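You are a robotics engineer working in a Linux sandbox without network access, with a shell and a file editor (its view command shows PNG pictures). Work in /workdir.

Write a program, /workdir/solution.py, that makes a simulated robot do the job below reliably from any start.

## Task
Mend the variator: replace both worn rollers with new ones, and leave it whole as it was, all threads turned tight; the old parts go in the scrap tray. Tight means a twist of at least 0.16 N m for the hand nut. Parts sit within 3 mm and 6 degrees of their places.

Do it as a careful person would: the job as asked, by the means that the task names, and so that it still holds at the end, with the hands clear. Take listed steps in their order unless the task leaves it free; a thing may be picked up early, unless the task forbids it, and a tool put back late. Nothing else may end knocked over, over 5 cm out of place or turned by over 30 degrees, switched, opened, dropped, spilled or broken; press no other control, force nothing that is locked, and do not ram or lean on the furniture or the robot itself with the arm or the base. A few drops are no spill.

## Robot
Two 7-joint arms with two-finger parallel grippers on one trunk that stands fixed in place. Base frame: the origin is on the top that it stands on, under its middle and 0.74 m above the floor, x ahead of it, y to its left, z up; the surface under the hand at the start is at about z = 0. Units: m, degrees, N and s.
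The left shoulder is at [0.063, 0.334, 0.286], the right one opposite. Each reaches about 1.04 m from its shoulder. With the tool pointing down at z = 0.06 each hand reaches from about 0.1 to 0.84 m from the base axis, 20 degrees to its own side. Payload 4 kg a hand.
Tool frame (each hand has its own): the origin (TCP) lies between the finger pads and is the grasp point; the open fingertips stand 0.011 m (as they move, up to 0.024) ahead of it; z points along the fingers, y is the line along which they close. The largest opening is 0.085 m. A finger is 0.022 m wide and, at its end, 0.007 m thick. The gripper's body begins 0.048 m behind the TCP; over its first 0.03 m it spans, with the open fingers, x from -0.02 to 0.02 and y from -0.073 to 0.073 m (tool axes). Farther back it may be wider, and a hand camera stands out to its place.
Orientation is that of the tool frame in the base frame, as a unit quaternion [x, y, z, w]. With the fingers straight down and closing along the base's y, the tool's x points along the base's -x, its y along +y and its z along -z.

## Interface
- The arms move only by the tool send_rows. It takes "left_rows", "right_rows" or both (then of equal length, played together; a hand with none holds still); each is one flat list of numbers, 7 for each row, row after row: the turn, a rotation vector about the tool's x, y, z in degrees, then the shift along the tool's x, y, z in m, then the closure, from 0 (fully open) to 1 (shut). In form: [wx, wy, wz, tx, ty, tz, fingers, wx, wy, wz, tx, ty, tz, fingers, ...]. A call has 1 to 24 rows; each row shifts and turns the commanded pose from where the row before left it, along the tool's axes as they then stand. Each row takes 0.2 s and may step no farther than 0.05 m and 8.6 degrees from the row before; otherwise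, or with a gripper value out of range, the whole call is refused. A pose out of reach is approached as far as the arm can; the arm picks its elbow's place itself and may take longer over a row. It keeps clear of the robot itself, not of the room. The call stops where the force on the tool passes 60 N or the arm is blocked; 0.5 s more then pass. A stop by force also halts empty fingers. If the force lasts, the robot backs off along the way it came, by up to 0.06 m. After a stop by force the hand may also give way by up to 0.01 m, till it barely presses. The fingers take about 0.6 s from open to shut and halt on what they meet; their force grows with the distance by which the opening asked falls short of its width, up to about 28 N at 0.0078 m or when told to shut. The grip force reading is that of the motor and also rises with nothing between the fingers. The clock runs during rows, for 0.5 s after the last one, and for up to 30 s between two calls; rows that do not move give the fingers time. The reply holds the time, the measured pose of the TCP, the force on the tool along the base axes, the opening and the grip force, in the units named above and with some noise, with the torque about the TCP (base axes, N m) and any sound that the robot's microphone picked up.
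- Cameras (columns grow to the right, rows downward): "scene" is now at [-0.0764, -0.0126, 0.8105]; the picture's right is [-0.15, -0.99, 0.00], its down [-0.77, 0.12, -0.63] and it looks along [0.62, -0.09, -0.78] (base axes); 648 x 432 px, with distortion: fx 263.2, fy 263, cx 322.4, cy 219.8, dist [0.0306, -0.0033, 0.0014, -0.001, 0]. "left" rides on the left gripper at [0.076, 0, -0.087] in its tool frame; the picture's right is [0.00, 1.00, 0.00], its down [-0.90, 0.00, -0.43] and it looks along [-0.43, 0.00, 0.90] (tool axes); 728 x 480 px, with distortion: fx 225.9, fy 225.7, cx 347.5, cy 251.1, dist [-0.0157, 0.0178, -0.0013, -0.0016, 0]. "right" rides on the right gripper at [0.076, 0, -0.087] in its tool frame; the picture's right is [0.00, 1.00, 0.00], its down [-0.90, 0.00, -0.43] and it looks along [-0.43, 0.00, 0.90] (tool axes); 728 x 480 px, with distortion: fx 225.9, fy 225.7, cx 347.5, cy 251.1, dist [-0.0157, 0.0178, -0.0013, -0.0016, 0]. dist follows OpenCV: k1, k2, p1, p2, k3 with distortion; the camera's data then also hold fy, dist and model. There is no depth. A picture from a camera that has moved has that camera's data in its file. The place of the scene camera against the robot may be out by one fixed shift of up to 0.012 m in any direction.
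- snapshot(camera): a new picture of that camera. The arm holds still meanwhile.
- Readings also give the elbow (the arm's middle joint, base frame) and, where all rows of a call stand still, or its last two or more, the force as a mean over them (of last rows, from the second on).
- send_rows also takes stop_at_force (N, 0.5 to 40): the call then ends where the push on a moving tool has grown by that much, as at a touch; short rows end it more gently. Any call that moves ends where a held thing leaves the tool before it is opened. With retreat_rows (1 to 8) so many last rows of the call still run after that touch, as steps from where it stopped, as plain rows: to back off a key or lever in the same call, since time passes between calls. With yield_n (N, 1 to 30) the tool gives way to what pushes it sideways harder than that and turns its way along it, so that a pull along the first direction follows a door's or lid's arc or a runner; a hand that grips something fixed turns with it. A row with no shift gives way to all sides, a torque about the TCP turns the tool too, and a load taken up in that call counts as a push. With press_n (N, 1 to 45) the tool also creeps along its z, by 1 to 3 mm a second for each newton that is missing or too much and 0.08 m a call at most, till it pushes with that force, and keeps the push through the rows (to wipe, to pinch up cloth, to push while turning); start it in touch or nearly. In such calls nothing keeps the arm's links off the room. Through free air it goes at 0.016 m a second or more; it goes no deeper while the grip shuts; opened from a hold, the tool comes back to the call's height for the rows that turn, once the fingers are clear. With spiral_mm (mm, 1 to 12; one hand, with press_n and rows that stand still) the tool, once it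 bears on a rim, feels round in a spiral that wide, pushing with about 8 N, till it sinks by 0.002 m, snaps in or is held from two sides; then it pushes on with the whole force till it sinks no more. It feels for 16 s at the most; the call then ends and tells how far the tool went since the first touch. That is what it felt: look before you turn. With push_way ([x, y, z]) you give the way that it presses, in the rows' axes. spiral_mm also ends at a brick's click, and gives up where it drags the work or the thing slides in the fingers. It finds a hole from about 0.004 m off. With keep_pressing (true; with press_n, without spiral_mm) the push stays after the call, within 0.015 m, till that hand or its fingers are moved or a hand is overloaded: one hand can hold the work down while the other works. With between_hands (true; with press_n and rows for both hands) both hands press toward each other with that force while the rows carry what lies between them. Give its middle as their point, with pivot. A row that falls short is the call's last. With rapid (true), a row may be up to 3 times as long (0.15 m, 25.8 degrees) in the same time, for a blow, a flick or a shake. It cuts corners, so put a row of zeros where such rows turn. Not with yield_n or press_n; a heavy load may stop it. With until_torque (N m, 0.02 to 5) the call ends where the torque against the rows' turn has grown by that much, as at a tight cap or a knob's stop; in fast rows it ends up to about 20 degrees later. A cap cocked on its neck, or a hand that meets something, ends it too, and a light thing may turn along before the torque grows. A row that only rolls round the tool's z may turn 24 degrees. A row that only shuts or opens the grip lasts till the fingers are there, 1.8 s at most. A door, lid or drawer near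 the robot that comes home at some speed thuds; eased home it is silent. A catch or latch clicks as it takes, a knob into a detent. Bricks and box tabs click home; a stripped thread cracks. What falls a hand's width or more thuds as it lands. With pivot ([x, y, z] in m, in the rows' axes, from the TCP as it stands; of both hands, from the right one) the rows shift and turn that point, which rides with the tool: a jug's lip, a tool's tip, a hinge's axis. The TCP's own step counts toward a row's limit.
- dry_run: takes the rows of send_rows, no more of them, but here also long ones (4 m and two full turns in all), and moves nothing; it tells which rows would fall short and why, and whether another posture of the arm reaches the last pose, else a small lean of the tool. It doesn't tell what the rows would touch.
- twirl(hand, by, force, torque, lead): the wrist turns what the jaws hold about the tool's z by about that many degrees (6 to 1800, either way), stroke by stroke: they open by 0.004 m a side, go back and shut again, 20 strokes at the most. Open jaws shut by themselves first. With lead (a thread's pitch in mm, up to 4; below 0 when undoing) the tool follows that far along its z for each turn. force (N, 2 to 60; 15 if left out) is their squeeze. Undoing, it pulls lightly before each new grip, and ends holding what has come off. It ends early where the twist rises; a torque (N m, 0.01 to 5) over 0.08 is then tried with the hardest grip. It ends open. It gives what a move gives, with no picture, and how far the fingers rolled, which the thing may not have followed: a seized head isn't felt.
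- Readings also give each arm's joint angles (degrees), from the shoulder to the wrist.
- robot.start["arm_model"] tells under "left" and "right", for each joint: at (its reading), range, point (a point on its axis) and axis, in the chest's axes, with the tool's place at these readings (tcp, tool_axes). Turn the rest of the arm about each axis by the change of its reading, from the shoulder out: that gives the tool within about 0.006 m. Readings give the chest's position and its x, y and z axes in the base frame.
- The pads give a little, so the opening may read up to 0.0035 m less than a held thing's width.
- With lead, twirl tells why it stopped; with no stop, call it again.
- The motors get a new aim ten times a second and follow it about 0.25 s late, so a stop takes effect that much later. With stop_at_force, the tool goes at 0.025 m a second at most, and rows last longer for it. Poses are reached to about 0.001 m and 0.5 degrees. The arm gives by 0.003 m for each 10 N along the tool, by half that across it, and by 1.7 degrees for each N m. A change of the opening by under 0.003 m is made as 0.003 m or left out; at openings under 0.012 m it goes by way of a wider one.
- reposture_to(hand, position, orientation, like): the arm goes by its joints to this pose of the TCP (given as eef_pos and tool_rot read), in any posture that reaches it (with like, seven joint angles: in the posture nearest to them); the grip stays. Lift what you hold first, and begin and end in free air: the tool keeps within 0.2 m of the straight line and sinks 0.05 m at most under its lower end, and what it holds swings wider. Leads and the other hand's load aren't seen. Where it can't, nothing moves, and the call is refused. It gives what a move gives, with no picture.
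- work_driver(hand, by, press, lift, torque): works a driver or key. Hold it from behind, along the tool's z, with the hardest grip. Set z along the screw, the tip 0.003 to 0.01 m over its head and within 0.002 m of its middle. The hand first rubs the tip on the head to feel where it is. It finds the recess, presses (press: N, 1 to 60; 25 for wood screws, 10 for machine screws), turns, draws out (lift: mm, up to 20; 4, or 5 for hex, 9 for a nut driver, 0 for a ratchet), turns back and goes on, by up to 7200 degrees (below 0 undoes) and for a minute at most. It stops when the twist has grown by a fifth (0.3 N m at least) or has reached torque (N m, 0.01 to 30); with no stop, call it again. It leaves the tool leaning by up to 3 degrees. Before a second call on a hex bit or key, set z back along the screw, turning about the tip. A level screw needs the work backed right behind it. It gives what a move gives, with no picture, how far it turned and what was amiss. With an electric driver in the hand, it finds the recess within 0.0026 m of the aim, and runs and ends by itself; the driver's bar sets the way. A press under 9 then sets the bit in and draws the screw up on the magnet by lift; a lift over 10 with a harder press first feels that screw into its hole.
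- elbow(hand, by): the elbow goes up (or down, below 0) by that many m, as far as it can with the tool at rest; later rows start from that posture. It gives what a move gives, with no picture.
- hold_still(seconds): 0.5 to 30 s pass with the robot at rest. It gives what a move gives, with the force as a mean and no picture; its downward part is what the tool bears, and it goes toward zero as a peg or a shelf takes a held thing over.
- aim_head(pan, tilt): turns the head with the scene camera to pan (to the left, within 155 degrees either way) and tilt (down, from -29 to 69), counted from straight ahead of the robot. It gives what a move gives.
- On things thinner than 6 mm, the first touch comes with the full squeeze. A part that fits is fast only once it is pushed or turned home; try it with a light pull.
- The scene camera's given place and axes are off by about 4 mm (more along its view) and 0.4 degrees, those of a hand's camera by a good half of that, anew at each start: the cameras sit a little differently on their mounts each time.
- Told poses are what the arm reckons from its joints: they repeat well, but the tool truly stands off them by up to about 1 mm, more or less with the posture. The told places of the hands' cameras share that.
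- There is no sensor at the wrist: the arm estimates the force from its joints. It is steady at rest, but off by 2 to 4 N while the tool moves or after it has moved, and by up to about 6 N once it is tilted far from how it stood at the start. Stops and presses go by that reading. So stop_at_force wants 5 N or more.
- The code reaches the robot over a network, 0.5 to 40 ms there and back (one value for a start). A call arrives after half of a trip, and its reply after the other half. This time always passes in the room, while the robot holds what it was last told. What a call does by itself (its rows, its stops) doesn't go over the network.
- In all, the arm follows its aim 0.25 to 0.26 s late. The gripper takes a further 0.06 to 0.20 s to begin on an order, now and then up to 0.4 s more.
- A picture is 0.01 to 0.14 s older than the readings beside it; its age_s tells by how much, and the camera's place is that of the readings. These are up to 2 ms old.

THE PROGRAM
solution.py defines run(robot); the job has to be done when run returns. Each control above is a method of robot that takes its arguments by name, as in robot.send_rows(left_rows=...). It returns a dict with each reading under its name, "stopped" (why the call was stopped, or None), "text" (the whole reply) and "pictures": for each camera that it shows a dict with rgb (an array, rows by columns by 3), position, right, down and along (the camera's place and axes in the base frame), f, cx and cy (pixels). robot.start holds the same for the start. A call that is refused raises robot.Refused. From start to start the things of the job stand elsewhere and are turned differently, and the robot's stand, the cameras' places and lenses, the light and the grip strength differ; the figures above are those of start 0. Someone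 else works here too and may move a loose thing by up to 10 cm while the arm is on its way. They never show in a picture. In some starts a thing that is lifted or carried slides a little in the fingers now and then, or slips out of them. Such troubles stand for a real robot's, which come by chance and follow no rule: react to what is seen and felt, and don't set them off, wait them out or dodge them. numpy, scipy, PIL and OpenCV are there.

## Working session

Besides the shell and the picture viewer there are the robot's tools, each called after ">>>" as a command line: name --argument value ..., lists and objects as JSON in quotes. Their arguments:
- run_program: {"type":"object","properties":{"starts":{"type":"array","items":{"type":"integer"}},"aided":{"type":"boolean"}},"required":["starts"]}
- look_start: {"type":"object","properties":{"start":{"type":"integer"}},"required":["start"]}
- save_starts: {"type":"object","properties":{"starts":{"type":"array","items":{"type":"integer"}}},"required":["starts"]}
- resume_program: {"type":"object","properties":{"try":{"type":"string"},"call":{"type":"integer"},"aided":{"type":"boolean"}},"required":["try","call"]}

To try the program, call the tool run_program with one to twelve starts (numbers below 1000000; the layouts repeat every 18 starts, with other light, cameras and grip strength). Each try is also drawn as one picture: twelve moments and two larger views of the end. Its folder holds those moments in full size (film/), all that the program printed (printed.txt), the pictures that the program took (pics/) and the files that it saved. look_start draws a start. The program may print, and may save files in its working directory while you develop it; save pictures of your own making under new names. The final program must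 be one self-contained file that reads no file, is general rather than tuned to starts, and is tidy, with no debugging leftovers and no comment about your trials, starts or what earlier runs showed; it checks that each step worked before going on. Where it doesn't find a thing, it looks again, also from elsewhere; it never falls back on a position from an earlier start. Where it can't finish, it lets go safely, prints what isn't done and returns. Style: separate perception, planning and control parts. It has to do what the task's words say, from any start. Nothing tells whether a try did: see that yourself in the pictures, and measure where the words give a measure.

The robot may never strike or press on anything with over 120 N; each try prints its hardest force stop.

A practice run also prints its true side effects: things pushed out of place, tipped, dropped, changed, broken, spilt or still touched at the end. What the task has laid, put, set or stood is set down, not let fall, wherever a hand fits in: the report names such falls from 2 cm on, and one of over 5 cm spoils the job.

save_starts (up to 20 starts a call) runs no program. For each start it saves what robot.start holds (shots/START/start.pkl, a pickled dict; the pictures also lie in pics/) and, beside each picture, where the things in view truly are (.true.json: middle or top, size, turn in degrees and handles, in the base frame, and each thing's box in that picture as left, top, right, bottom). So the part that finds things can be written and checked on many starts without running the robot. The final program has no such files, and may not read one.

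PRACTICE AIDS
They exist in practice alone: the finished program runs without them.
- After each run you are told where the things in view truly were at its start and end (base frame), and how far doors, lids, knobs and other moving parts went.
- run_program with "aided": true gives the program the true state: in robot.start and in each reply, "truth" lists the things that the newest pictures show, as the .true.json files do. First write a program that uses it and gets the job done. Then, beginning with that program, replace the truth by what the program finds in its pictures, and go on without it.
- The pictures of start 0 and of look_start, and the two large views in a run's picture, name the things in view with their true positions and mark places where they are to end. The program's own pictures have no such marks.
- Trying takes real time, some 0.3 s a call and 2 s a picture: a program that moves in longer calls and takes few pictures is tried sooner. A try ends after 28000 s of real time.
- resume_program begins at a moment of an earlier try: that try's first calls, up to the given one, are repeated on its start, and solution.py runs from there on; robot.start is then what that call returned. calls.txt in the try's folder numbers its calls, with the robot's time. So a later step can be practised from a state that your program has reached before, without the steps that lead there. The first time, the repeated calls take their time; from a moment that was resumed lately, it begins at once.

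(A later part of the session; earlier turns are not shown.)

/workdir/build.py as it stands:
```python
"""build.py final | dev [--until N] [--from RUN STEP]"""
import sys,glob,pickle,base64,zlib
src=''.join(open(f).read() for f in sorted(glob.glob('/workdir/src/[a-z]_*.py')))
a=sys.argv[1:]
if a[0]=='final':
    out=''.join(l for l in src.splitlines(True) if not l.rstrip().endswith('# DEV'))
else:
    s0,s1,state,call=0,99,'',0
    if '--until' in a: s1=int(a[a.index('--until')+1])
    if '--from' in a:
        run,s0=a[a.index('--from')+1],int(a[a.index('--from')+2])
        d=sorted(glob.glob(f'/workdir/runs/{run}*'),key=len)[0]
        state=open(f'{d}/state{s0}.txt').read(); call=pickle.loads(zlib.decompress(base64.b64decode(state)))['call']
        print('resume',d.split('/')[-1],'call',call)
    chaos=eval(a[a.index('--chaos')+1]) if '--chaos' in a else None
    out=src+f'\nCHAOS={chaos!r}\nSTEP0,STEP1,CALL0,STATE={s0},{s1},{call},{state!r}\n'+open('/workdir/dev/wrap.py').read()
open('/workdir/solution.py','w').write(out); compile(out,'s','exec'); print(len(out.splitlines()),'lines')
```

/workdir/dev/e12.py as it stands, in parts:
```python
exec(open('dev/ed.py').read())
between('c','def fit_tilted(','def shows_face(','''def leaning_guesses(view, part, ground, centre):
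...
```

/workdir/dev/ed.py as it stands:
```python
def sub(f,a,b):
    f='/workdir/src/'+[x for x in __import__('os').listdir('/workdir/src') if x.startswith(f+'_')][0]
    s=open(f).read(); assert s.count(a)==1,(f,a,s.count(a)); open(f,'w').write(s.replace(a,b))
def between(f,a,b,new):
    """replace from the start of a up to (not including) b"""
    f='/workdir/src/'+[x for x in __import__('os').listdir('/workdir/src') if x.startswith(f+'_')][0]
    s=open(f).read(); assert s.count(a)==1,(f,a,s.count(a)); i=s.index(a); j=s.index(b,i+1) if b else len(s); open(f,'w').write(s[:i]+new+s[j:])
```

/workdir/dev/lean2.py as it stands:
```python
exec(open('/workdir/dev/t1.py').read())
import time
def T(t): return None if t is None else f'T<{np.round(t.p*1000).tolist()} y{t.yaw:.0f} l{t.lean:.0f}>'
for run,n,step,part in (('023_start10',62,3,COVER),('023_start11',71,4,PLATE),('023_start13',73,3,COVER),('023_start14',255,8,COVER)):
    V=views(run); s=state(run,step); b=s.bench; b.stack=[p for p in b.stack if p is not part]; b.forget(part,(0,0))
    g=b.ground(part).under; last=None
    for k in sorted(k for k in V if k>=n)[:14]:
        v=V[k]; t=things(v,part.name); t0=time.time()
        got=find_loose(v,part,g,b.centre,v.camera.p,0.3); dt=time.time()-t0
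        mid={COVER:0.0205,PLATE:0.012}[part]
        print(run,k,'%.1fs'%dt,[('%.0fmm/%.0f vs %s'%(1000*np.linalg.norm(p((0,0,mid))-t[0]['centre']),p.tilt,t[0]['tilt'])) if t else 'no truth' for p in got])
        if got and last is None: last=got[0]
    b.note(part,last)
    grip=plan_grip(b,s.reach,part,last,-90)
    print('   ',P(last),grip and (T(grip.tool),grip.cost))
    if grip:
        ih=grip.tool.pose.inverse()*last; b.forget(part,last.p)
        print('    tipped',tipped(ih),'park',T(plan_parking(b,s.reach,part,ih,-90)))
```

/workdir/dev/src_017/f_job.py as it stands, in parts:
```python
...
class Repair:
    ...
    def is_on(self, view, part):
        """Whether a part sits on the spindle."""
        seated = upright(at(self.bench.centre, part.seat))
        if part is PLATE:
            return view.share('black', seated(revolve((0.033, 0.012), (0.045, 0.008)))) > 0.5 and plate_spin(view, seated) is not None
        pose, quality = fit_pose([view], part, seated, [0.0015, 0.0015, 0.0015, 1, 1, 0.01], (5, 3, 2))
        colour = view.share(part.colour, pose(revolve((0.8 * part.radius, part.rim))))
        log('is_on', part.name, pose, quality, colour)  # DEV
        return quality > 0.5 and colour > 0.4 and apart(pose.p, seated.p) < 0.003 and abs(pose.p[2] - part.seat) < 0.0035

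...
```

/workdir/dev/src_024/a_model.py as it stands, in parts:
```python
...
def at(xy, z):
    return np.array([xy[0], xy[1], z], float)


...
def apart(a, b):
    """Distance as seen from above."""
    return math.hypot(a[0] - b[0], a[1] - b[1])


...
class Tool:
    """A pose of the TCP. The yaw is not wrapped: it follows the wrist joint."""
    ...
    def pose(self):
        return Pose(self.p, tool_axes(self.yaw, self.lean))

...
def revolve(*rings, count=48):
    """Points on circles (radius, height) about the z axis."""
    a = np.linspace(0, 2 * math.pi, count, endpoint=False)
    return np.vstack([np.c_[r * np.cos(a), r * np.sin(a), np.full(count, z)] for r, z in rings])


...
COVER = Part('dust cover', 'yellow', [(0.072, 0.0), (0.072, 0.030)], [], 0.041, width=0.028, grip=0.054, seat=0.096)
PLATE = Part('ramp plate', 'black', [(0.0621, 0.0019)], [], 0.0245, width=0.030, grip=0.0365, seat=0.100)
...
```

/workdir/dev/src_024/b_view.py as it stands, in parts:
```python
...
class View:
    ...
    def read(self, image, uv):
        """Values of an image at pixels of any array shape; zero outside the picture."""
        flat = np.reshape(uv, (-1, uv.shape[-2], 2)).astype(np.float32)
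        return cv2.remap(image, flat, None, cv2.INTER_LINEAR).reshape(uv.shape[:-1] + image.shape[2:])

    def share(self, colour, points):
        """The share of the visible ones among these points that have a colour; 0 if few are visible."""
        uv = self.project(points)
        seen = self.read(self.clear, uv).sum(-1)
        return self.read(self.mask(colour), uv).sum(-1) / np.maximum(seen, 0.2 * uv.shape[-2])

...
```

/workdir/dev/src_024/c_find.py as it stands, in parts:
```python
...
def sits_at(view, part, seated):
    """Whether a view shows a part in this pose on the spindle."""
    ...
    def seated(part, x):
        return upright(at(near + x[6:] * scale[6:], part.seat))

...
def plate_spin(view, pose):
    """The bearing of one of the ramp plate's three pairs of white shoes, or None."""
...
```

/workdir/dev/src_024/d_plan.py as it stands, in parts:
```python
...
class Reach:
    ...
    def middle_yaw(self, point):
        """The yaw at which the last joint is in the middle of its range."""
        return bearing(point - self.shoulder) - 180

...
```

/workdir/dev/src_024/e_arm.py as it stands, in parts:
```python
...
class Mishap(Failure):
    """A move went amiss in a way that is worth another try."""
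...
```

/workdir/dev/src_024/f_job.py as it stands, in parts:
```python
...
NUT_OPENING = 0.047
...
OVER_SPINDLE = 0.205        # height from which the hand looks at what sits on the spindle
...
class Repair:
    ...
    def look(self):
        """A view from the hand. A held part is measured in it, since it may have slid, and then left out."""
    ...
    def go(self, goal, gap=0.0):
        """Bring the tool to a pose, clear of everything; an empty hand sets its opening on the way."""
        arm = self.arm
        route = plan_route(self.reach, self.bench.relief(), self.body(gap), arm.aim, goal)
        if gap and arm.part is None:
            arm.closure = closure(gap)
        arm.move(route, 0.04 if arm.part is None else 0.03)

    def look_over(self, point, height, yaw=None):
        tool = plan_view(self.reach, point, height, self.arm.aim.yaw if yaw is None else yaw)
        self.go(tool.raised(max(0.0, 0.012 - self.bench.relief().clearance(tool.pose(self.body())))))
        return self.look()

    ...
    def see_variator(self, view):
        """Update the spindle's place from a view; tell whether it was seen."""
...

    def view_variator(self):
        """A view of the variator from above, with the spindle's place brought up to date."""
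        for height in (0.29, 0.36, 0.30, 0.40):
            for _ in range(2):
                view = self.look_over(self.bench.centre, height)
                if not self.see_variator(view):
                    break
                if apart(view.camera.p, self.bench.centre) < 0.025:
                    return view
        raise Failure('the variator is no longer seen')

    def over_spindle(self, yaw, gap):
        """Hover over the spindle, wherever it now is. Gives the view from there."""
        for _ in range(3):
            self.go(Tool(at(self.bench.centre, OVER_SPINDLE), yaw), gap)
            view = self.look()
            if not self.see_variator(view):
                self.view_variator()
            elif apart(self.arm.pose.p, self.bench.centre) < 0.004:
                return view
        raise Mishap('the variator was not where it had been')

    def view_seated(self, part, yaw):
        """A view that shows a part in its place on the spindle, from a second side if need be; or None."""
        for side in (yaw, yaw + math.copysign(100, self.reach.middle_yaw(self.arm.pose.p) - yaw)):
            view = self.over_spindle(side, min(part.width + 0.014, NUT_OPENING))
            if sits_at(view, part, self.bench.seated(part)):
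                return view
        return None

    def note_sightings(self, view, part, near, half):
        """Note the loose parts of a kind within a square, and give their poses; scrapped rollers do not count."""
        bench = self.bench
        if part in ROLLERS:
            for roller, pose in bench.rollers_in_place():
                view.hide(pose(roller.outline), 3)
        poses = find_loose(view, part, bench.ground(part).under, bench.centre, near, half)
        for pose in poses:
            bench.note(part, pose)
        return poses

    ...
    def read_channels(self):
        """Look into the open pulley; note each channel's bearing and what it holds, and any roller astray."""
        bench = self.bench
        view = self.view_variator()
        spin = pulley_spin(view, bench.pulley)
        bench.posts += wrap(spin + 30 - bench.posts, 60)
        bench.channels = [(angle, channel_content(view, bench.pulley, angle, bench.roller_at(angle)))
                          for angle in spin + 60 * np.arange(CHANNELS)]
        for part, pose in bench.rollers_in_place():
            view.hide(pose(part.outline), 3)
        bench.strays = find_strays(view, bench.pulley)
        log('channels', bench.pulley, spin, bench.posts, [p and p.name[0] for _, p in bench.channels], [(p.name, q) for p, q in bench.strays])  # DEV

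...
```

View /workdir/v.png

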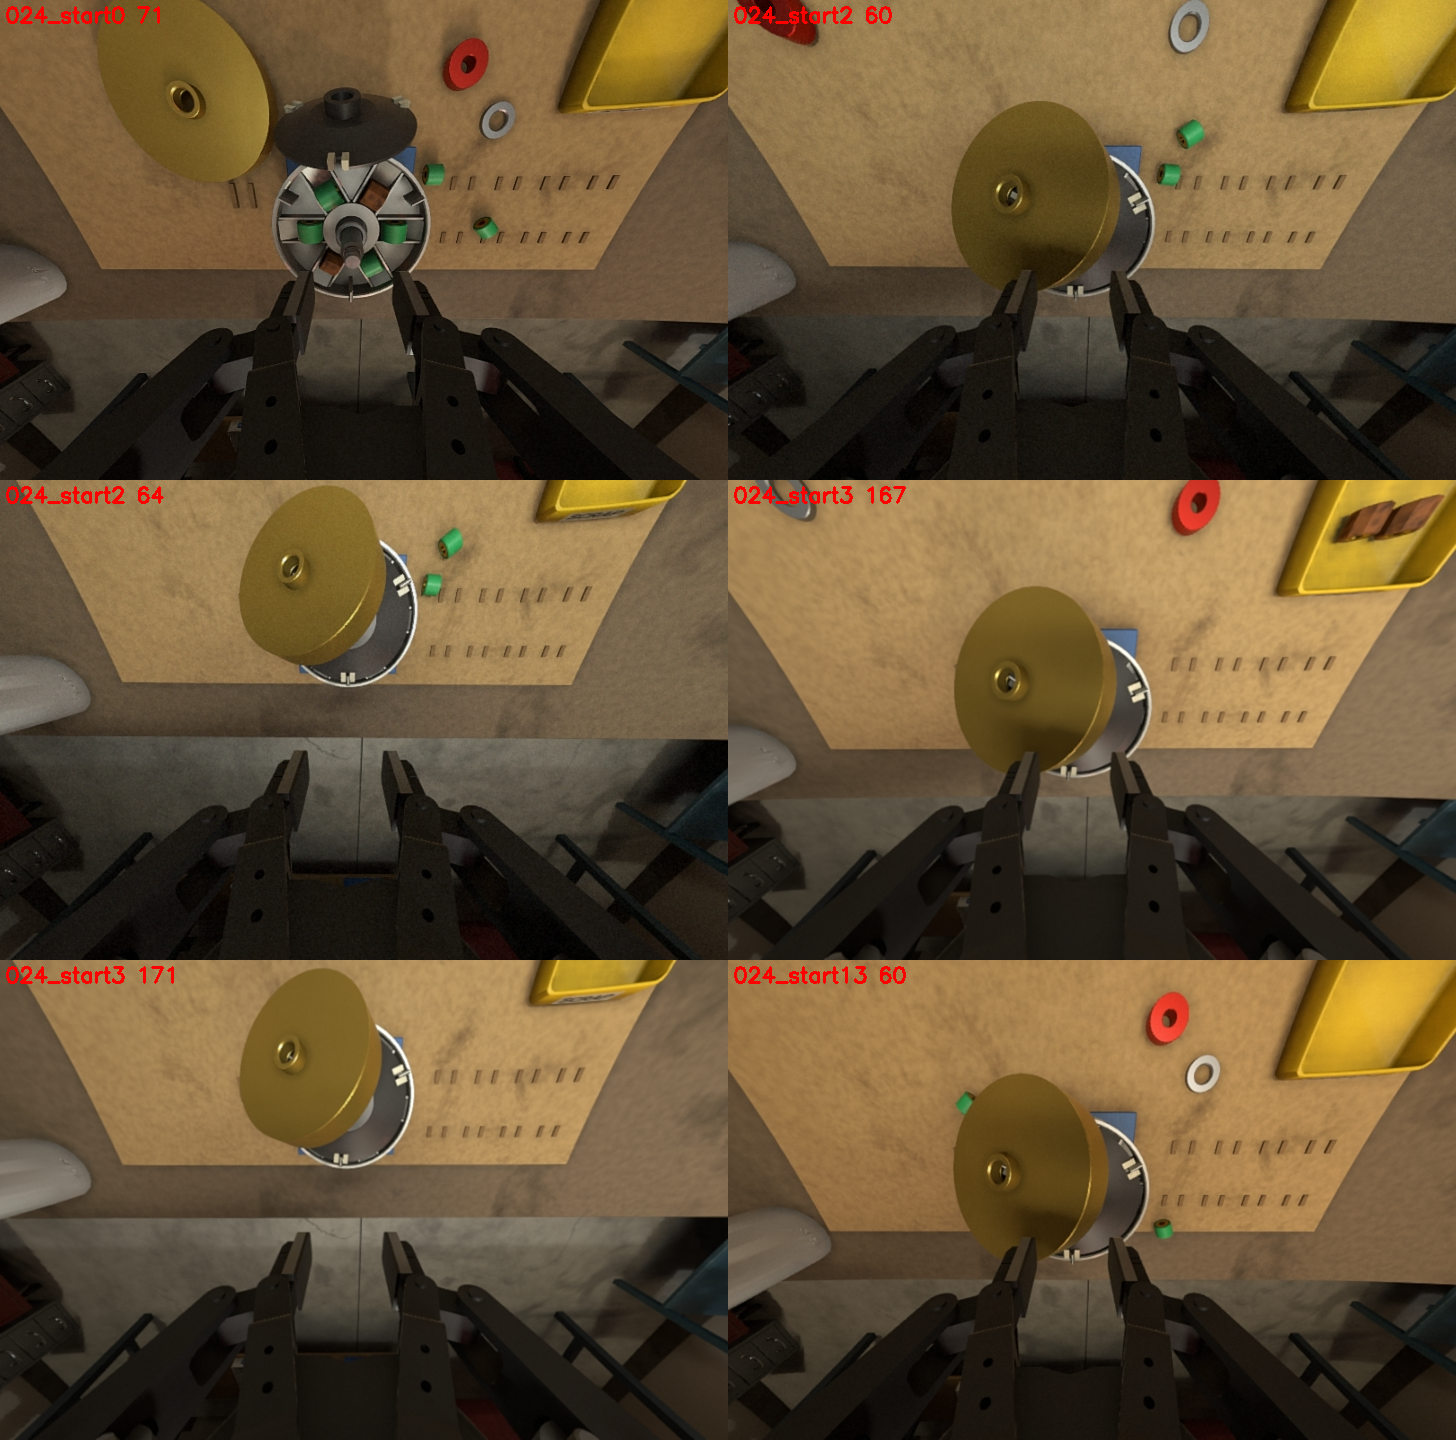

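```bash
cd /workdir; cat > /tmp/e.py <<'E'
exec(open('dev/ed.py').read())
sub('c', """        return view.share('black', seated(revolve((0.033, 0.012), (0.045, 0.008)))) > 0.5 and plate_spin(view, seated) is not None
""", """        face = seated(revolve((0.033, 0.012), (0.045, 0.008)))
        return view.share('black', face) > 0.5 and view.share('green', face) < 0.03 and plate_spin(view, seated) is not None
""")
between('f', "    def view_variator(self):", "    def note_sightings(", '''    def view_variator(self):
        """A view of the variator from above, with the spindle's place brought up to date; None if it is hidden."""
        for height in (0.29, 0.36, 0.30, 0.40):
            for _ in range(2):
                view = self.look_over(self.bench.centre, height)
                if not self.see_variator(view):
                    break
                if apart(view.camera.p, self.bench.centre) < 0.025:
                    return view
        return None

    def over_spindle(self, yaw, gap):
        """Hover over the spindle, wherever it now is. Gives the view from there, or None likewise."""
        for _ in range(3):
            self.go(Tool(at(self.bench.centre, OVER_SPINDLE), yaw), gap)
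            view = self.look()
            if self.see_variator(view):
                if apart(self.arm.pose.p, self.bench.centre) < 0.004:
                    return view
            elif self.view_variator() is None:
                break
        return None

    def view_seated(self, part, yaw):
        """A view that shows a part in its place on the spindle, from a second side if need be; or None."""
        for side in (yaw, yaw + math.copysign(100, self.reach.middle_yaw(self.arm.pose.p) - yaw)):
            view = self.over_spindle(side, min(part.width + 0.014, NUT_OPENING))
            if view is None or sits_at(view, part, self.bench.seated(part)):
                return view
        return None

''')
sub('f', """        view = self.view_variator()
        spin = pulley_spin""", """        view = self.view_variator()
        if view is None:
            raise Mishap('the open pulley is not seen')
        spin = pulley_spin""")
E
python /tmp/e.py; cat dev/ed.py; grep -n "def note_sightings" src/f_job.py
python - <<'E'
import re
s=open('/workdir/dev/lean2.py').read()
s=s.replace("(('023_start10',62,3,COVER),('023_start11',71,4,PLATE),('023_start13',73,3,COVER),('023_start14',255,8,COVER))","(('024_start0',71,4,PLATE),('024_start2',60,3,COVER),('024_start3',167,8,COVER),('024_start13',60,3,COVER))").replace('[:14]','[:5]')
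open('/workdir/dev/lean3.py','w').write(s)
E
python dev/lean3.py
```

```text
def sub(f,a,b):
    f='/workdir/src/'+[x for x in __import__('os').listdir('/workdir/src') if x.startswith(f+'_')][0]
    s=open(f).read(); assert s.count(a)==1,(f,a,s.count(a)); open(f,'w').write(s.replace(a,b))
def between(f,a,b,new):
    """replace from the start of a up to (not including) b"""
    f='/workdir/src/'+[x for x in __import__('os').listdir('/workdir/src') if x.startswith(f+'_')][0]
    s=open(f).read(); assert s.count(a)==1,(f,a,s.count(a)); i=s.index(a); j=s.index(b,i+1) if b else len(s); open(f,'w').write(s[:i]+new+s[j:])
200:    def note_sightings(self, view, part, near, half):
024_start0 71 0.8s []
024_start0 73 0.7s []
024_start0 75 0.7s []
024_start0 77 0.7s []
024_start0 84 0.7s ['1mm/59 vs 60']
    <[513.0, -143.1, 63.1] ax[-3.9, 48.8] sp108.3> ('T<[511.0, -114.0, 90.0] y-265 l38>', np.float64(129.45243610961575))
    tipped -20.679832852099324 park T<[508.0, -72.0, 48.0] y-90 l-21>
024_start2 60 0.7s ['1mm/36 vs 36']
024_start2 62 0.7s ['1mm/37 vs 36']
024_start2 64 0.7s ['1mm/36 vs 36']
024_start2 66 0.7s ['1mm/36 vs 36']
024_start2 68 0.7s ['1mm/37 vs 36']
    <[486.0, -207.7, 94.4] ax[-23.3, 24.6] sp130.0> ('T<[464.0, -185.0, 138.0] y-47 l-36>', np.float64(2.1733890330905554))
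    tipped 0.0 park T<[371.0, -123.0, 63.0] y-90 l0>
024_start3 167 0.7s ['2mm/36 vs 37']
024_start3 169 0.7s ['2mm/37 vs 37']
024_start3 171 0.7s ['2mm/37 vs 37']
024_start3 173 0.7s ['2mm/37 vs 37']
024_start3 175 0.7s ['2mm/37 vs 37']
    <[489.0, -205.8, 95.3] ax[-25.4, 22.6] sp160.0> ('T<[465.0, -184.0, 139.0] y-42 l-36>', np.float64(2.4126139350553233))
    tipped 0.0 park T<[373.0, -122.0, 63.0] y-90 l0>
024_start13 60 0.7s ['2mm/35 vs 35']
024_start13 62 0.7s ['2mm/35 vs 35']
024_start13 64 0.7s ['2mm/35 vs 35']
024_start13 66 0.7s ['2mm/35 vs 35']
024_start13 68 0.7s ['2mm/35 vs 35']
    <[437.3, -211.1, 95.3] ax[-28.6, 16.6] sp152.4> ('T<[410.0, -195.0, 139.0] y-30 l-35>', np.float64(2.9919737672199678))
    tipped 1.4210854715202004e-14 park T<[244.0, -112.0, 63.0] y-90 l0>
```

```bash
cd /workdir; for d in runs/01[4-9]* runs/02*; do [ -f $d/log.txt ] && grep -H -A12 "left the tool\|held thing" $d/log.txt | grep -v INJECTED | grep -m3 "slipped out" | sed 's/log.txt-!!! Trying again://' ; done | awk '{print}' | head -40; python build.py dev --chaos "'large'"
```

```text
runs/016_start5/ the washer slipped out of the fingers.
runs/017_start10/ the hand nut slipped out of the fingers.
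runs/017_start12/ the dust cover slipped out of the fingers.
runs/017_start12/ the hand nut slipped out of the fingers.
runs/018_start24/ the washer slipped out of the fingers.
runs/019_start27/ the washer slipped out of the fingers.
runs/019_start28/ the hand nut slipped out of the fingers.
runs/019_start30/ the worn roller slipped out of the fingers.
runs/019_start34/ the ramp plate slipped out of the fingers.
runs/019_start35/ the washer slipped out of the fingers.
runs/020_start4/ the worn roller slipped out of the fingers.
runs/022_start6/ the new roller slipped out of the fingers.
runs/022_start7/ the worn roller slipped out of the fingers.
runs/022_start7/ the new roller slipped out of the fingers.
runs/023_start12/ the ramp plate slipped out of the fingers.
2278 lines
```

>>> run_program --starts '[0,2,3,13,4,5]' --aided true

```text
start 0: the program ran to its end; ended at 184 s after 96 calls; force stops 0; side effects: none; picture: runs/025_start0/film.png
truly, at the start (base frame, m): fan pulley middle [0.52, -0.23, 0.053], turned 0.0 degrees; sliding pulley middle [0.52, -0.23, 0.089], turned 0.0 degrees; variator roller middle [0.691, -0.253, 0.02], turned 44.0 degrees; variator roller middle [0.614, -0.189, 0.02], turned -89.0 degrees; dust cover middle [0.52, -0.23, 0.116], turned 0.0 degrees; clamp washer middle [0.52, -0.23, 0.14], turned 0.0 degrees; hand nut middle [0.52, -0.23, 0.152], turned 0.0 degrees; scrap top [0.79, -0.08, 0.013], turned 0.0 degrees; variator leaflet middle [0.563, 0.157, 0.133], turned -9.0 degrees; variator board middle [0.52, -0.155, 0.011], turned 0.0 degrees; variator stand middle [0.52, -0.23, 0.082], turned 0.0 degrees
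truly, at the end (base frame, m): fan pulley middle [0.52, -0.23, 0.053], turned 0.0 degrees; pulley boss middle [0.52, -0.23, 0.088], turned 0.0 degrees; sliding pulley middle [0.52, -0.23, 0.089], turned 0.0 degrees; variator roller middle [0.559, -0.23, 0.093], turned 0.0 degrees; variator roller middle [0.69, -0.252, 0.02], turned 44.0 degrees; variator roller middle [0.501, -0.198, 0.093], turned 120.0 degrees; variator roller middle [0.482, -0.23, 0.093], turned -180.0 degrees; variator roller middle [0.614, -0.189, 0.02], turned -89.0 degrees; variator roller middle [0.539, -0.264, 0.093], turned -60.0 degrees; ramp plate middle [0.511, -0.129, 0.067], turned 2.0 degrees; dust cover middle [0.37, -0.123, 0.029], turned 0.0 degrees; clamp washer middle [0.683, -0.142, 0.012], turned 0.0 degrees; hand nut middle [0.628, -0.092, 0.018], turned -4.0 degrees; worn roller middle [0.54, -0.196, 0.093], turned 60.0 degrees; worn roller middle [0.5, -0.264, 0.093], turned -120.0 degrees; scrap top [0.79, -0.08, 0.013], turned 0.0 degrees
Trying again: the ramp plate slipped out of the fingers.
Trying again: the arm was stopped on its way.
Trying again: the arm was stopped on its way.
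Trying again: the arm was stopped on its way.
Trying again: the arm was stopped on its way.
Trying again: the arm was stopped on its way.
Could not take the ramp plate off: the arm was stopped on its way. Not done: take the ramp plate off; put the worn rollers in the scrap tray; fit the new rollers; put the ramp plate on; put the dust cover on; put the washer on; screw the hand nut tight; check the whole.

start 2: the program ran to its end; ended at 221 s after 126 calls; force stops 0; side effects: none; picture: runs/025_start2/film.png
truly, at the start (base frame, m): fan pulley middle [0.52, -0.23, 0.053], turned 0.0 degrees; sliding pulley middle [0.52, -0.23, 0.089], turned 0.0 degrees; variator roller middle [0.641, -0.149, 0.02], turned 126.0 degrees; variator roller middle [0.625, -0.19, 0.02], turned 85.0 degrees; dust cover middle [0.52, -0.23, 0.116], turned 0.0 degrees; clamp washer middle [0.52, -0.23, 0.14], turned 0.0 degrees; hand nut middle [0.52, -0.23, 0.152], turned 0.0 degrees; scrap top [0.79, -0.08, 0.013], turned 0.0 degrees; variator leaflet middle [0.49, 0.144, 0.133], turned -5.0 degrees; variator board middle [0.52, -0.155, 0.011], turned 0.0 degrees
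truly, at the end (base frame, m): fan pulley middle [0.519, -0.23, 0.053], turned 0.0 degrees; pulley boss middle [0.52, -0.231, 0.088], turned 1.0 degrees; sliding pulley middle [0.52, -0.231, 0.089], turned -1.0 degrees; variator roller middle [0.559, -0.231, 0.093], turned -1.0 degrees; variator roller middle [0.64, -0.149, 0.02], turned 126.0 degrees; variator roller middle [0.501, -0.197, 0.094], turned 120.0 degrees; variator roller middle [0.481, -0.23, 0.093], turned 179.0 degrees; variator roller middle [0.625, -0.19, 0.02], turned 85.0 degrees; variator roller middle [0.539, -0.265, 0.093], turned -60.0 degrees; ramp plate middle [0.513, -0.131, 0.068], turned 4.0 degrees; dust cover middle [0.369, -0.124, 0.029], turned -55.0 degrees; clamp washer middle [0.62, -0.064, 0.012], turned 0.0 degrees; hand nut middle [0.267, -0.065, 0.018], turned -4.0 degrees; worn roller middle [0.539, -0.199, 0.093], turned 59.0 degrees; worn roller middle [0.501, -0.263, 0.093], turned -121.0 degrees; scrap top [0.79, -0.08, 0.013], turned 0.0 degrees
Trying again: the dust cover slipped out of the fingers.
Trying again: the ramp plate slipped out of the fingers.
Trying again: the arm was stopped on its way.
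Trying again: the arm was stopped on its way.
Trying again: the arm was stopped on its way.
Trying again: the arm was stopped on its way.
Trying again: the arm was stopped on its way.
Could not take the ramp plate off: the arm was stopped on its way. Not done: take the ramp plate off; put the worn rollers in the scrap tray; fit the new rollers; put the ramp plate on; put the dust cover on; put the washer on; screw the hand nut tight; check the whole.

start 3: the program ran to its end; ended at 505 s after 274 calls; force stops 0; side effects: none; picture: runs/025_start3/film.png
truly, at the start (base frame, m): fan pulley middle [0.52, -0.23, 0.053], turned 0.0 degrees; sliding pulley middle [0.52, -0.23, 0.089], turned 0.0 degrees; variator roller middle [0.64, -0.148, 0.02], turned -132.0 degrees; variator roller middle [0.696, -0.313, 0.02], turned -41.0 degrees; dust cover middle [0.52, -0.23, 0.116], turned 0.0 degrees; clamp washer middle [0.52, -0.23, 0.14], turned 0.0 degrees; hand nut middle [0.52, -0.23, 0.152], turned 0.0 degrees; scrap top [0.79, -0.08, 0.013], turned 0.0 degrees; variator leaflet middle [0.581, 0.148, 0.133], turned -3.0 degrees
truly, at the end (base frame, m): fan pulley middle [0.521, -0.229, 0.053], turned -2.0 degrees; sliding pulley middle [0.522, -0.23, 0.089], turned -5.0 degrees; variator roller middle [0.544, -0.199, 0.094], turned -125.0 degrees; variator roller middle [0.5, -0.261, 0.094], turned -125.0 degrees; dust cover middle [0.521, -0.23, 0.116], turned 91.0 degrees; clamp washer middle [0.521, -0.229, 0.14], turned 0.0 degrees; hand nut middle [0.521, -0.229, 0.152], turned 76.0 degrees; worn roller middle [0.811, -0.078, 0.025], turned 0.0 degrees; worn roller middle [0.778, -0.079, 0.024], turned 180.0 degrees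; scrap top [0.791, -0.08, 0.013], turned 0.0 degrees; variator leaflet middle [0.581, 0.148, 0.133], turned -3.0 degrees; variator board middle [0.521, -0.155, 0.011], turned 0.0 degrees; variator stand middle [0.521, -0.229, 0.082], turned 0.0 degrees; scrap tray middle [0.791, -0.08, 0.024], turned 0.0 degrees
Trying again: the dust cover slipped out of the fingers.
Trying again: the dust cover slipped out of the fingers.
The variator is mended.

start 13: the program ran to its end; ended at 398 s after 239 calls; force stops 0; side effects: none; picture: runs/025_start13/film.png
truly, at the start (base frame, m): fan pulley middle [0.47, -0.23, 0.053], turned 0.0 degrees; sliding pulley middle [0.47, -0.23, 0.089], turned 0.0 degrees; variator roller middle [0.595, -0.308, 0.02], turned -159.0 degrees; variator roller middle [0.358, -0.154, 0.02], turned 132.0 degrees; dust cover middle [0.47, -0.23, 0.116], turned 0.0 degrees; clamp washer middle [0.47, -0.23, 0.14], turned 0.0 degrees; hand nut middle [0.47, -0.23, 0.152], turned 0.0 degrees; scrap top [0.74, -0.08, 0.013], turned 0.0 degrees; variator leaflet middle [0.487, 0.147, 0.133], turned 4.0 degrees
truly, at the end (base frame, m): fan pulley middle [0.47, -0.23, 0.053], turned -1.0 degrees; sliding pulley middle [0.471, -0.231, 0.089], turned 3.0 degrees; variator roller middle [0.454, -0.265, 0.094], turned -117.0 degrees; variator roller middle [0.488, -0.197, 0.094], turned -117.0 degrees; ramp plate middle [0.471, -0.23, 0.112], turned 3.0 degrees; dust cover middle [0.406, -0.274, 0.08], turned -141.0 degrees; clamp washer middle [0.612, -0.124, 0.012], turned -1.0 degrees; hand nut middle [0.564, -0.082, 0.018], turned -3.0 degrees; worn roller middle [0.745, -0.081, 0.024], turned 0.0 degrees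; worn roller middle [0.767, -0.061, 0.024], turned -161.0 degrees; scrap top [0.74, -0.08, 0.013], turned 0.0 degrees; variator stand middle [0.47, -0.23, 0.082], turned 0.0 degrees; variator board middle [0.47, -0.155, 0.011], turned 0.0 degrees; variator leaflet middle [0.487, 0.147, 0.133], turned 4.0 degrees; scrap tray middle [0.74, -0.08, 0.024], turned 0.0 degrees
Trying again: the dust cover slipped out of the fingers.
Trying again: the ramp plate slipped out of the fingers.
Trying again: the dust cover slipped out of the fingers.
Could not put the dust cover on: no way was found to pick the dust cover up. Not done: put the dust cover on; put the washer on; screw the hand nut tight; check the whole.

start 4: the program ran to its end; ended at 616 s after 315 calls; force stops 0; side effects: none; picture: runs/025_start4/film.png
truly, at the start (base frame, m): fan pulley middle [0.52, -0.23, 0.053], turned 0.0 degrees; sliding pulley middle [0.52, -0.23, 0.089], turned 0.0 degrees; variator roller middle [0.652, -0.221, 0.02], turned -120.0 degrees; variator roller middle [0.698, -0.235, 0.02], turned -57.0 degrees; dust cover middle [0.52, -0.23, 0.116], turned 0.0 degrees; clamp washer middle [0.52, -0.23, 0.14], turned 0.0 degrees; hand nut middle [0.52, -0.23, 0.152], turned 0.0 degrees; scrap top [0.79, -0.08, 0.013], turned 0.0 degrees; variator leaflet middle [0.511, 0.148, 0.133], turned 7.0 degrees; variator stand middle [0.52, -0.23, 0.082], turned 0.0 degrees; variator board middle [0.52, -0.155, 0.011], turned 0.0 degrees
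truly, at the end (base frame, m): fan pulley middle [0.52, -0.23, 0.053], turned 0.0 degrees; sliding pulley middle [0.519, -0.23, 0.089], turned 10.0 degrees; variator roller middle [0.533, -0.194, 0.094], turned -109.0 degrees; variator roller middle [0.506, -0.266, 0.094], turned -110.0 degrees; ramp plate middle [0.519, -0.231, 0.112], turned 10.0 degrees; dust cover middle [0.254, -0.125, 0.029], turned 106.0 degrees; clamp washer middle [0.573, -0.064, 0.012], turned 1.0 degrees; hand nut middle [0.507, -0.059, 0.018], turned -3.0 degrees; worn roller middle [0.8, -0.08, 0.025], turned 0.0 degrees; worn roller middle [0.768, -0.081, 0.025], turned 180.0 degrees; scrap top [0.79, -0.08, 0.013], turned 0.0 degrees; variator leaflet middle [0.511, 0.148, 0.133], turned 7.0 degrees; variator board middle [0.52, -0.155, 0.011], turned 0.0 degrees; variator stand middle [0.519, -0.23, 0.082], turned 0.0 degrees
Trying again: the dust cover slipped out of the fingers.
Trying again: the fingers did not get hold of the dust cover.
Trying again: the ramp plate slipped out of the fingers.
Trying again: the ramp plate slipped out of the fingers.
Trying again: the ramp plate did not come down on its seat.
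Trying again: the arm was stopped on its way.
Trying again: the arm was stopped on its way.
Trying again: the arm was stopped on its way.
Trying again: the arm was stopped on its way.
Trying again: the arm was stopped on its way.
Trying again: the arm was stopped on its way.
Trying again: the arm was stopped on its way.
Trying again: the arm was stopped on its way.
Trying again: the arm was stopped on its way.
Trying again: the arm was stopped on its way.
Could not put the dust cover on: the arm was stopped on its way. Not done: put the dust cover on; put the washer on; screw the hand nut tight; check the whole.

start 5: the program ran to its end; ended at 491 s after 297 calls; force stops 0; side effects: none; picture: runs/025_start5/film.png
truly, at the start (base frame, m): fan pulley middle [0.47, -0.23, 0.053], turned 0.0 degrees; sliding pulley middle [0.47, -0.23, 0.089], turned 0.0 degrees; variator roller middle [0.586, -0.158, 0.02], turned -70.0 degrees; variator roller middle [0.665, -0.305, 0.02], turned 44.0 degrees; dust cover middle [0.47, -0.23, 0.116], turned 0.0 degrees; clamp washer middle [0.47, -0.23, 0.14], turned 0.0 degrees; hand nut middle [0.47, -0.23, 0.152], turned 0.0 degrees; scrap top [0.74, -0.08, 0.013], turned 0.0 degrees; variator stand middle [0.47, -0.23, 0.082], turned 0.0 degrees; variator leaflet middle [0.538, 0.154, 0.133], turned -1.0 degrees; variator board middle [0.47, -0.155, 0.011], turned 0.0 degrees
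truly, at the end (base frame, m): fan pulley middle [0.47, -0.231, 0.053], turned 0.0 degrees; sliding pulley middle [0.471, -0.231, 0.089], turned -7.0 degrees; variator roller middle [0.494, -0.199, 0.093], turned -127.0 degrees; variator roller middle [0.448, -0.262, 0.094], turned 53.0 degrees; ramp plate middle [0.471, -0.23, 0.112], turned 113.0 degrees; dust cover middle [0.326, -0.093, 0.029], turned -161.0 degrees; clamp washer middle [0.624, -0.082, 0.012], turned 0.0 degrees; hand nut middle [0.558, -0.075, 0.018], turned -4.0 degrees; worn roller middle [0.741, -0.081, 0.025], turned -1.0 degrees; worn roller middle [0.765, -0.063, 0.025], turned -150.0 degrees; scrap top [0.74, -0.08, 0.013], turned 0.0 degrees; variator board middle [0.47, -0.155, 0.011], turned 0.0 degrees; variator stand middle [0.47, -0.23, 0.082], turned 0.0 degrees; variator leaflet middle [0.538, 0.154, 0.133], turned -1.0 degrees
Trying again: the dust cover slipped out of the fingers.
Trying again: the dust cover slipped out of the fingers.
Trying again: the ramp plate slipped out of the fingers.
Trying again: the ramp plate slipped out of the fingers.
Trying again: the dust cover slipped out of the fingers.
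Trying again: the fingers did not get hold of the dust cover.
Trying again: the fingers did not get hold of the dust cover.
Trying again: the fingers did not get hold of the dust cover.
Trying again: the fingers did not get hold of the dust cover.
Trying again: the fingers did not get hold of the dust cover.
Trying again: the fingers did not get hold of the dust cover.
Trying again: the fingers did not get hold of the dust cover.
Trying again: the fingers did not get hold of the dust cover.
Trying again: the fingers did not get hold of the dust cover.
Could not put the dust cover on: the fingers did not get hold of the dust cover. Not done: put the dust cover on; put the washer on; screw the hand nut tight; check the whole.
```

```bash
cd /workdir; grep -n -A45 "INJECTED drop of ramp" runs/025_start0/log.txt | cut -c1-260 | head -70
```

```text
106:67 152.9 send 9  [511.0, -110.2, 203.8] y-90.0 g0.0 F[-0.6, 0.4, -0.6] Tz0.09 j-26,52  INJECTED drop of ramp plate 0.119 off
107-!!! Trying again: the ramp plate slipped out of the fingers.
108-68 154.0 send 1  [511.0, -110.2, 203.8] y-90.0 g31.9 F[-0.6, 0.5, -0.5] Tz0.11 j-26,52  
109-69 154.9 send 2  [510.6, -109.4, 224.5] y-90.0 g31.9 F[-0.5, -0.2, -0.4] Tz0.18 j-26,52  
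110-70 156.3 send 4  [518.4, -228.6, 205.3] y-90.0 g44.1 F[0.4, -0.4, -0.3] Tz0.28 j-26,65  
111-71 snap 
112-      T pulley boss [520, -230, 88] yaw 0.0 tilt 0
113-      T variator roller [559, -230, 93] yaw 0.0 tilt 7
114-      T variator roller [501, -198, 93] yaw 120.0 tilt 3
115-      T variator roller [482, -230, 93] yaw -180.0 tilt 4
116-      T variator roller [539, -264, 93] yaw -60.0 tilt 7
117-      T ramp plate [511, -129, 67] yaw 2.0 tilt 57
118-      T worn roller [540, -196, 93] yaw 60.0 tilt 5
119-      T worn roller [500, -264, 93] yaw -120.0 tilt 6
120-    variator <[519.2, -228.5, 66.0] ax[0.0, 0.0] sp-0.0> [519.3, -228.4]
121-72 159.8 send 15  [518.2, -227.8, 204.9] y-190.2 g44.1 F[-0.4, -0.2, 1.2] Tz0.04 j-1,-23  
122-73 snap 
123-74 161.0 send 3  [444.6, -214.8, 202.8] y-189.9 g44.1 F[-0.9, -0.8, 0.0] Tz0.12 j-2,-27  
124-75 snap 
125-    variator <[518.9, -229.0, 65.7] ax[0.0, 0.0] sp0.0> [519.2, -229.0]
126-76 162.2 send 3  [519.6, -229.4, 205.2] y-189.9 g44.1 F[-1.6, 0.8, 1.5] Tz0.05 j-1,-22  
127-77 snap 
128-    variator <[519.2, -229.1, 66.0] ax[-0.0, 0.0] sp-0.0> [519.5, -229.0]
129-78 163.8 send 5  [436.0, -96.3, 213.3] y-189.9 g44.1 F[-0.4, -0.5, 2.0] Tz0.3 j-4,-44  
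130-79 snap 
131-    loose ramp plate [[<[496.3, -315.0, 9.0] ax[0.0, 0.0] sp0.0> 0] [<[511.7, -137.9, 60.0] ax[-5.3, 47.0] sp95.4> 0.6813] [<[511.7, -137.8, 60.1] ax[-5.3, 47.0] sp89.8> 0.6813] [<[511.7, -137.8, 60.0] ax[-5.2, 47.0] sp97.3> 0.6813] [<[510.3, -138.5, 55.7]
132-    search ramp plate [<[511.7, -137.8, 60.0] ax[-5.2, 47.0] sp97.3>]
133-    pick ramp plate <[511.7, -137.8, 60.0] ax[-5.2, 47.0] sp97.3> G(T<[508.6, -109.9, 87.6] y-263.7 l38.0> cost=126)
134-80 167.7 send 16  [496.8, -107.2, 195.9] y-251.2 g44.1 F[-0.6, 0.2, 0.0] Tz0.27 j21,-116 cpu0.8  right hand out of reach, approached as far as the arm can: row 13 (row 13: the arm would meet the other arm; short by 0.003 m and 3.0 degrees)
135-!!! Trying again: the arm was stopped on its way.
136-81 168.6 send 1  [496.8, -107.2, 195.8] y-251.1 g52.1 F[-0.6, 0.1, -0.1] Tz0.28 j21,-116  
137-82 169.5 send 2  [496.3, -107.6, 216.0] y-251.1 g52.1 F[-0.2, -0.4, -0.9] Tz0.18 j21,-115  
138-    pick ramp plate <[511.7, -137.8, 60.0] ax[-5.2, 47.0] sp97.3> G(T<[508.6, -109.9, 87.6] y-263.7 l38.0> cost=126)
139-83 170.8 send 4  [496.3, -107.6, 214.8] y-251.7 g44.1 F[-0.7, -1.3, -0.7] Tz0.32 j21,-116   right hand out of reach, approached as far as the arm can: row 1 (row 1: the arm would meet the other arm; short by 0.008 m and 4.0 degrees)
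140-!!! Trying again: the arm was stopped on its way.
141-84 171.7 send 1  [496.5, -107.8, 214.6] y-251.6 g52.1 F[-0.5, -1.8, -1.7] Tz0.15 j21,-116  
142-85 172.6 send 2  [496.0, -108.0, 235.3] y-251.6 g52.1 F[1.4, -1.1, -0.6] Tz-0.07 j21,-115  
143-    pick ramp plate <[511.7, -137.8, 60.0] ax[-5.2, 47.0] sp97.3> G(T<[508.6, -109.9, 87.6] y-263.7 l38.0> cost=126)
144-86 173.8 send 4  [497.0, -108.2, 233.8] y-252.1 g44.1 F[1.8, -1.3, -0.2] Tz0.0 j21,-115   right hand out of reach, approached as far as the arm can: row 1 (row 1: the arm would meet the other arm; short by 0.014 m and 4.0 degrees)
145-!!! Trying again: the arm was stopped on its way.
146-87 174.7 send 1  [497.0, -108.2, 233.8] y-252.1 g52.1 F[1.9, -1.4, -0.2] Tz-0.01 j21,-115  
147-88 175.8 send 3  [496.9, -108.3, 254.3] y-252.1 g52.1 F[0.6, -1.0, 0.5] Tz0.2 j22,-114  
148-    pick ramp plate <[511.7, -137.8, 60.0] ax[-5.2, 47.0] sp97.3> G(T<[508.6, -109.9, 87.6] y-263.7 l38.0> cost=126)
149-89 176.6 send 4  [497.0, -108.3, 254.2] y-252.1 g44.1 F[0.6, -0.9, 0.6] Tz0.19 j22,-114   right hand out of reach, approached as far as the arm can: row 1 (row 1: the arm would meet the other arm; short by 0.021 m and 4.0 degrees)
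150-!!! Trying again: the arm was stopped on its way.
151-90 177.5 send 1  [497.0, -108.3, 254.2] y-252.1 g52.1 F[0.5, -0.9, 0.5] Tz0.18 j22,-114  
```

```bash
cd /workdir; grep -n -B14 -A8 -m1 "arm was stopped" runs/025_start4/log.txt | cut -c1-260
```

```text
416-229 snap 
417-      T variator roller [533, -194, 94] yaw -109.0 tilt 3
418-      T ramp plate [519, -231, 112] yaw 10.0 tilt 0
419-    variator <[517.8, -229.6, 65.9] ax[-0.0, 0.0] sp0.0> [518.0, -229.4]
420-=== step 8 put the dust cover on (after call 229)
421-    pick dust cover <[255.7, -123.4, 9.0] ax[0.0, -0.0] sp-76.1> G(T<[255.7, -123.4, 63.0] y-90.0 l0.0> cost=0)
422-230 371.9 send 10  [255.2, -123.8, 107.8] y-89.8 g40.7 F[-1.1, -1.7, 0.6] Tz-0.25 j-44,13  
423-231 snap 
424-    pick dust cover <[254.9, -121.9, 8.9] ax[0.0, 0.0] sp-76.1> G(T<[254.9, -121.9, 62.9] y-90.0 l0.0> cost=0)
425-232 372.7 send 1  [255.1, -121.9, 85.3] y-89.8 g40.7 F[-0.2, -1.1, 1.7] Tz-0.25 j-39,8  
426-233 374.2 send 5 stop_=6.0 [255.1, -122.8, 63.4] y-89.8 g40.7 F[0.1, -1.7, 0.4] Tz-0.15 j-33,3  
427-234 375.1 send 1  [254.9, -122.6, 63.2] y-89.8 g27.7 F[1.1, -2.3, 0.4] Tz-0.18 j-33,3  
428-235 380.5 send 24  [422.7, -172.9, 223.8] y26.0 g27.7 F[0.2, -2.7, -1.1] Tz-0.21 j-82,139  
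429-236 382.8 send 14  [482.1, -208.5, 224.4] y76.6 g27.7 F[-0.2, -1.1, -2.7] Tz-0.03 j-120,175  INJECTED drop of dust cover 0.021 off right hand out of reach, approached as far as the arm can: row 8 (row 8: joint 6, 7 at its end (1 is at the shoulder); short 
430:!!! Trying again: the arm was stopped on its way.
431-237 383.7 send 2  [480.1, -207.6, 233.7] y76.6 g27.7 F[-0.3, -1.1, -1.2] Tz0.06 j-120,175   right hand out of reach, approached as far as the arm can: row 2 (row 2: joint 6, 7 at its end (1 is at the shoulder); short by 0.011 m and 0.0 degree
432-238 389.0 send 24  [512.0, -166.3, 228.9] y-100.1 g27.7 F[-0.7, -0.4, -0.6] Tz-0.2 j-70,25  
433-239 394.4 send 24  [543.2, -123.7, 224.3] y83.7 g27.7 F[0.4, -0.7, -1.6] Tz-0.2 j-24,-131  
434-240 395.3 send 2  [544.3, -121.9, 224.1] y76.4 g27.7 F[-0.1, -0.6, -0.6] Tz-0.16 j-22,-137  
435-241 snap 
436-      T dust cover [544, -122, 190] yaw -87.0 tilt 0
437-    hold dust cover <[0.8, -0.0, 54.2] ax[-0.2, -0.0] sp166.3> -> <[0.8, 1.4, 54.3] ax[-0.2, 0.4] sp166.3>
438-    variator <[518.7, -230.5, 65.7] ax[-0.0, -0.0] sp0.0> [518.6, -230.9]
```

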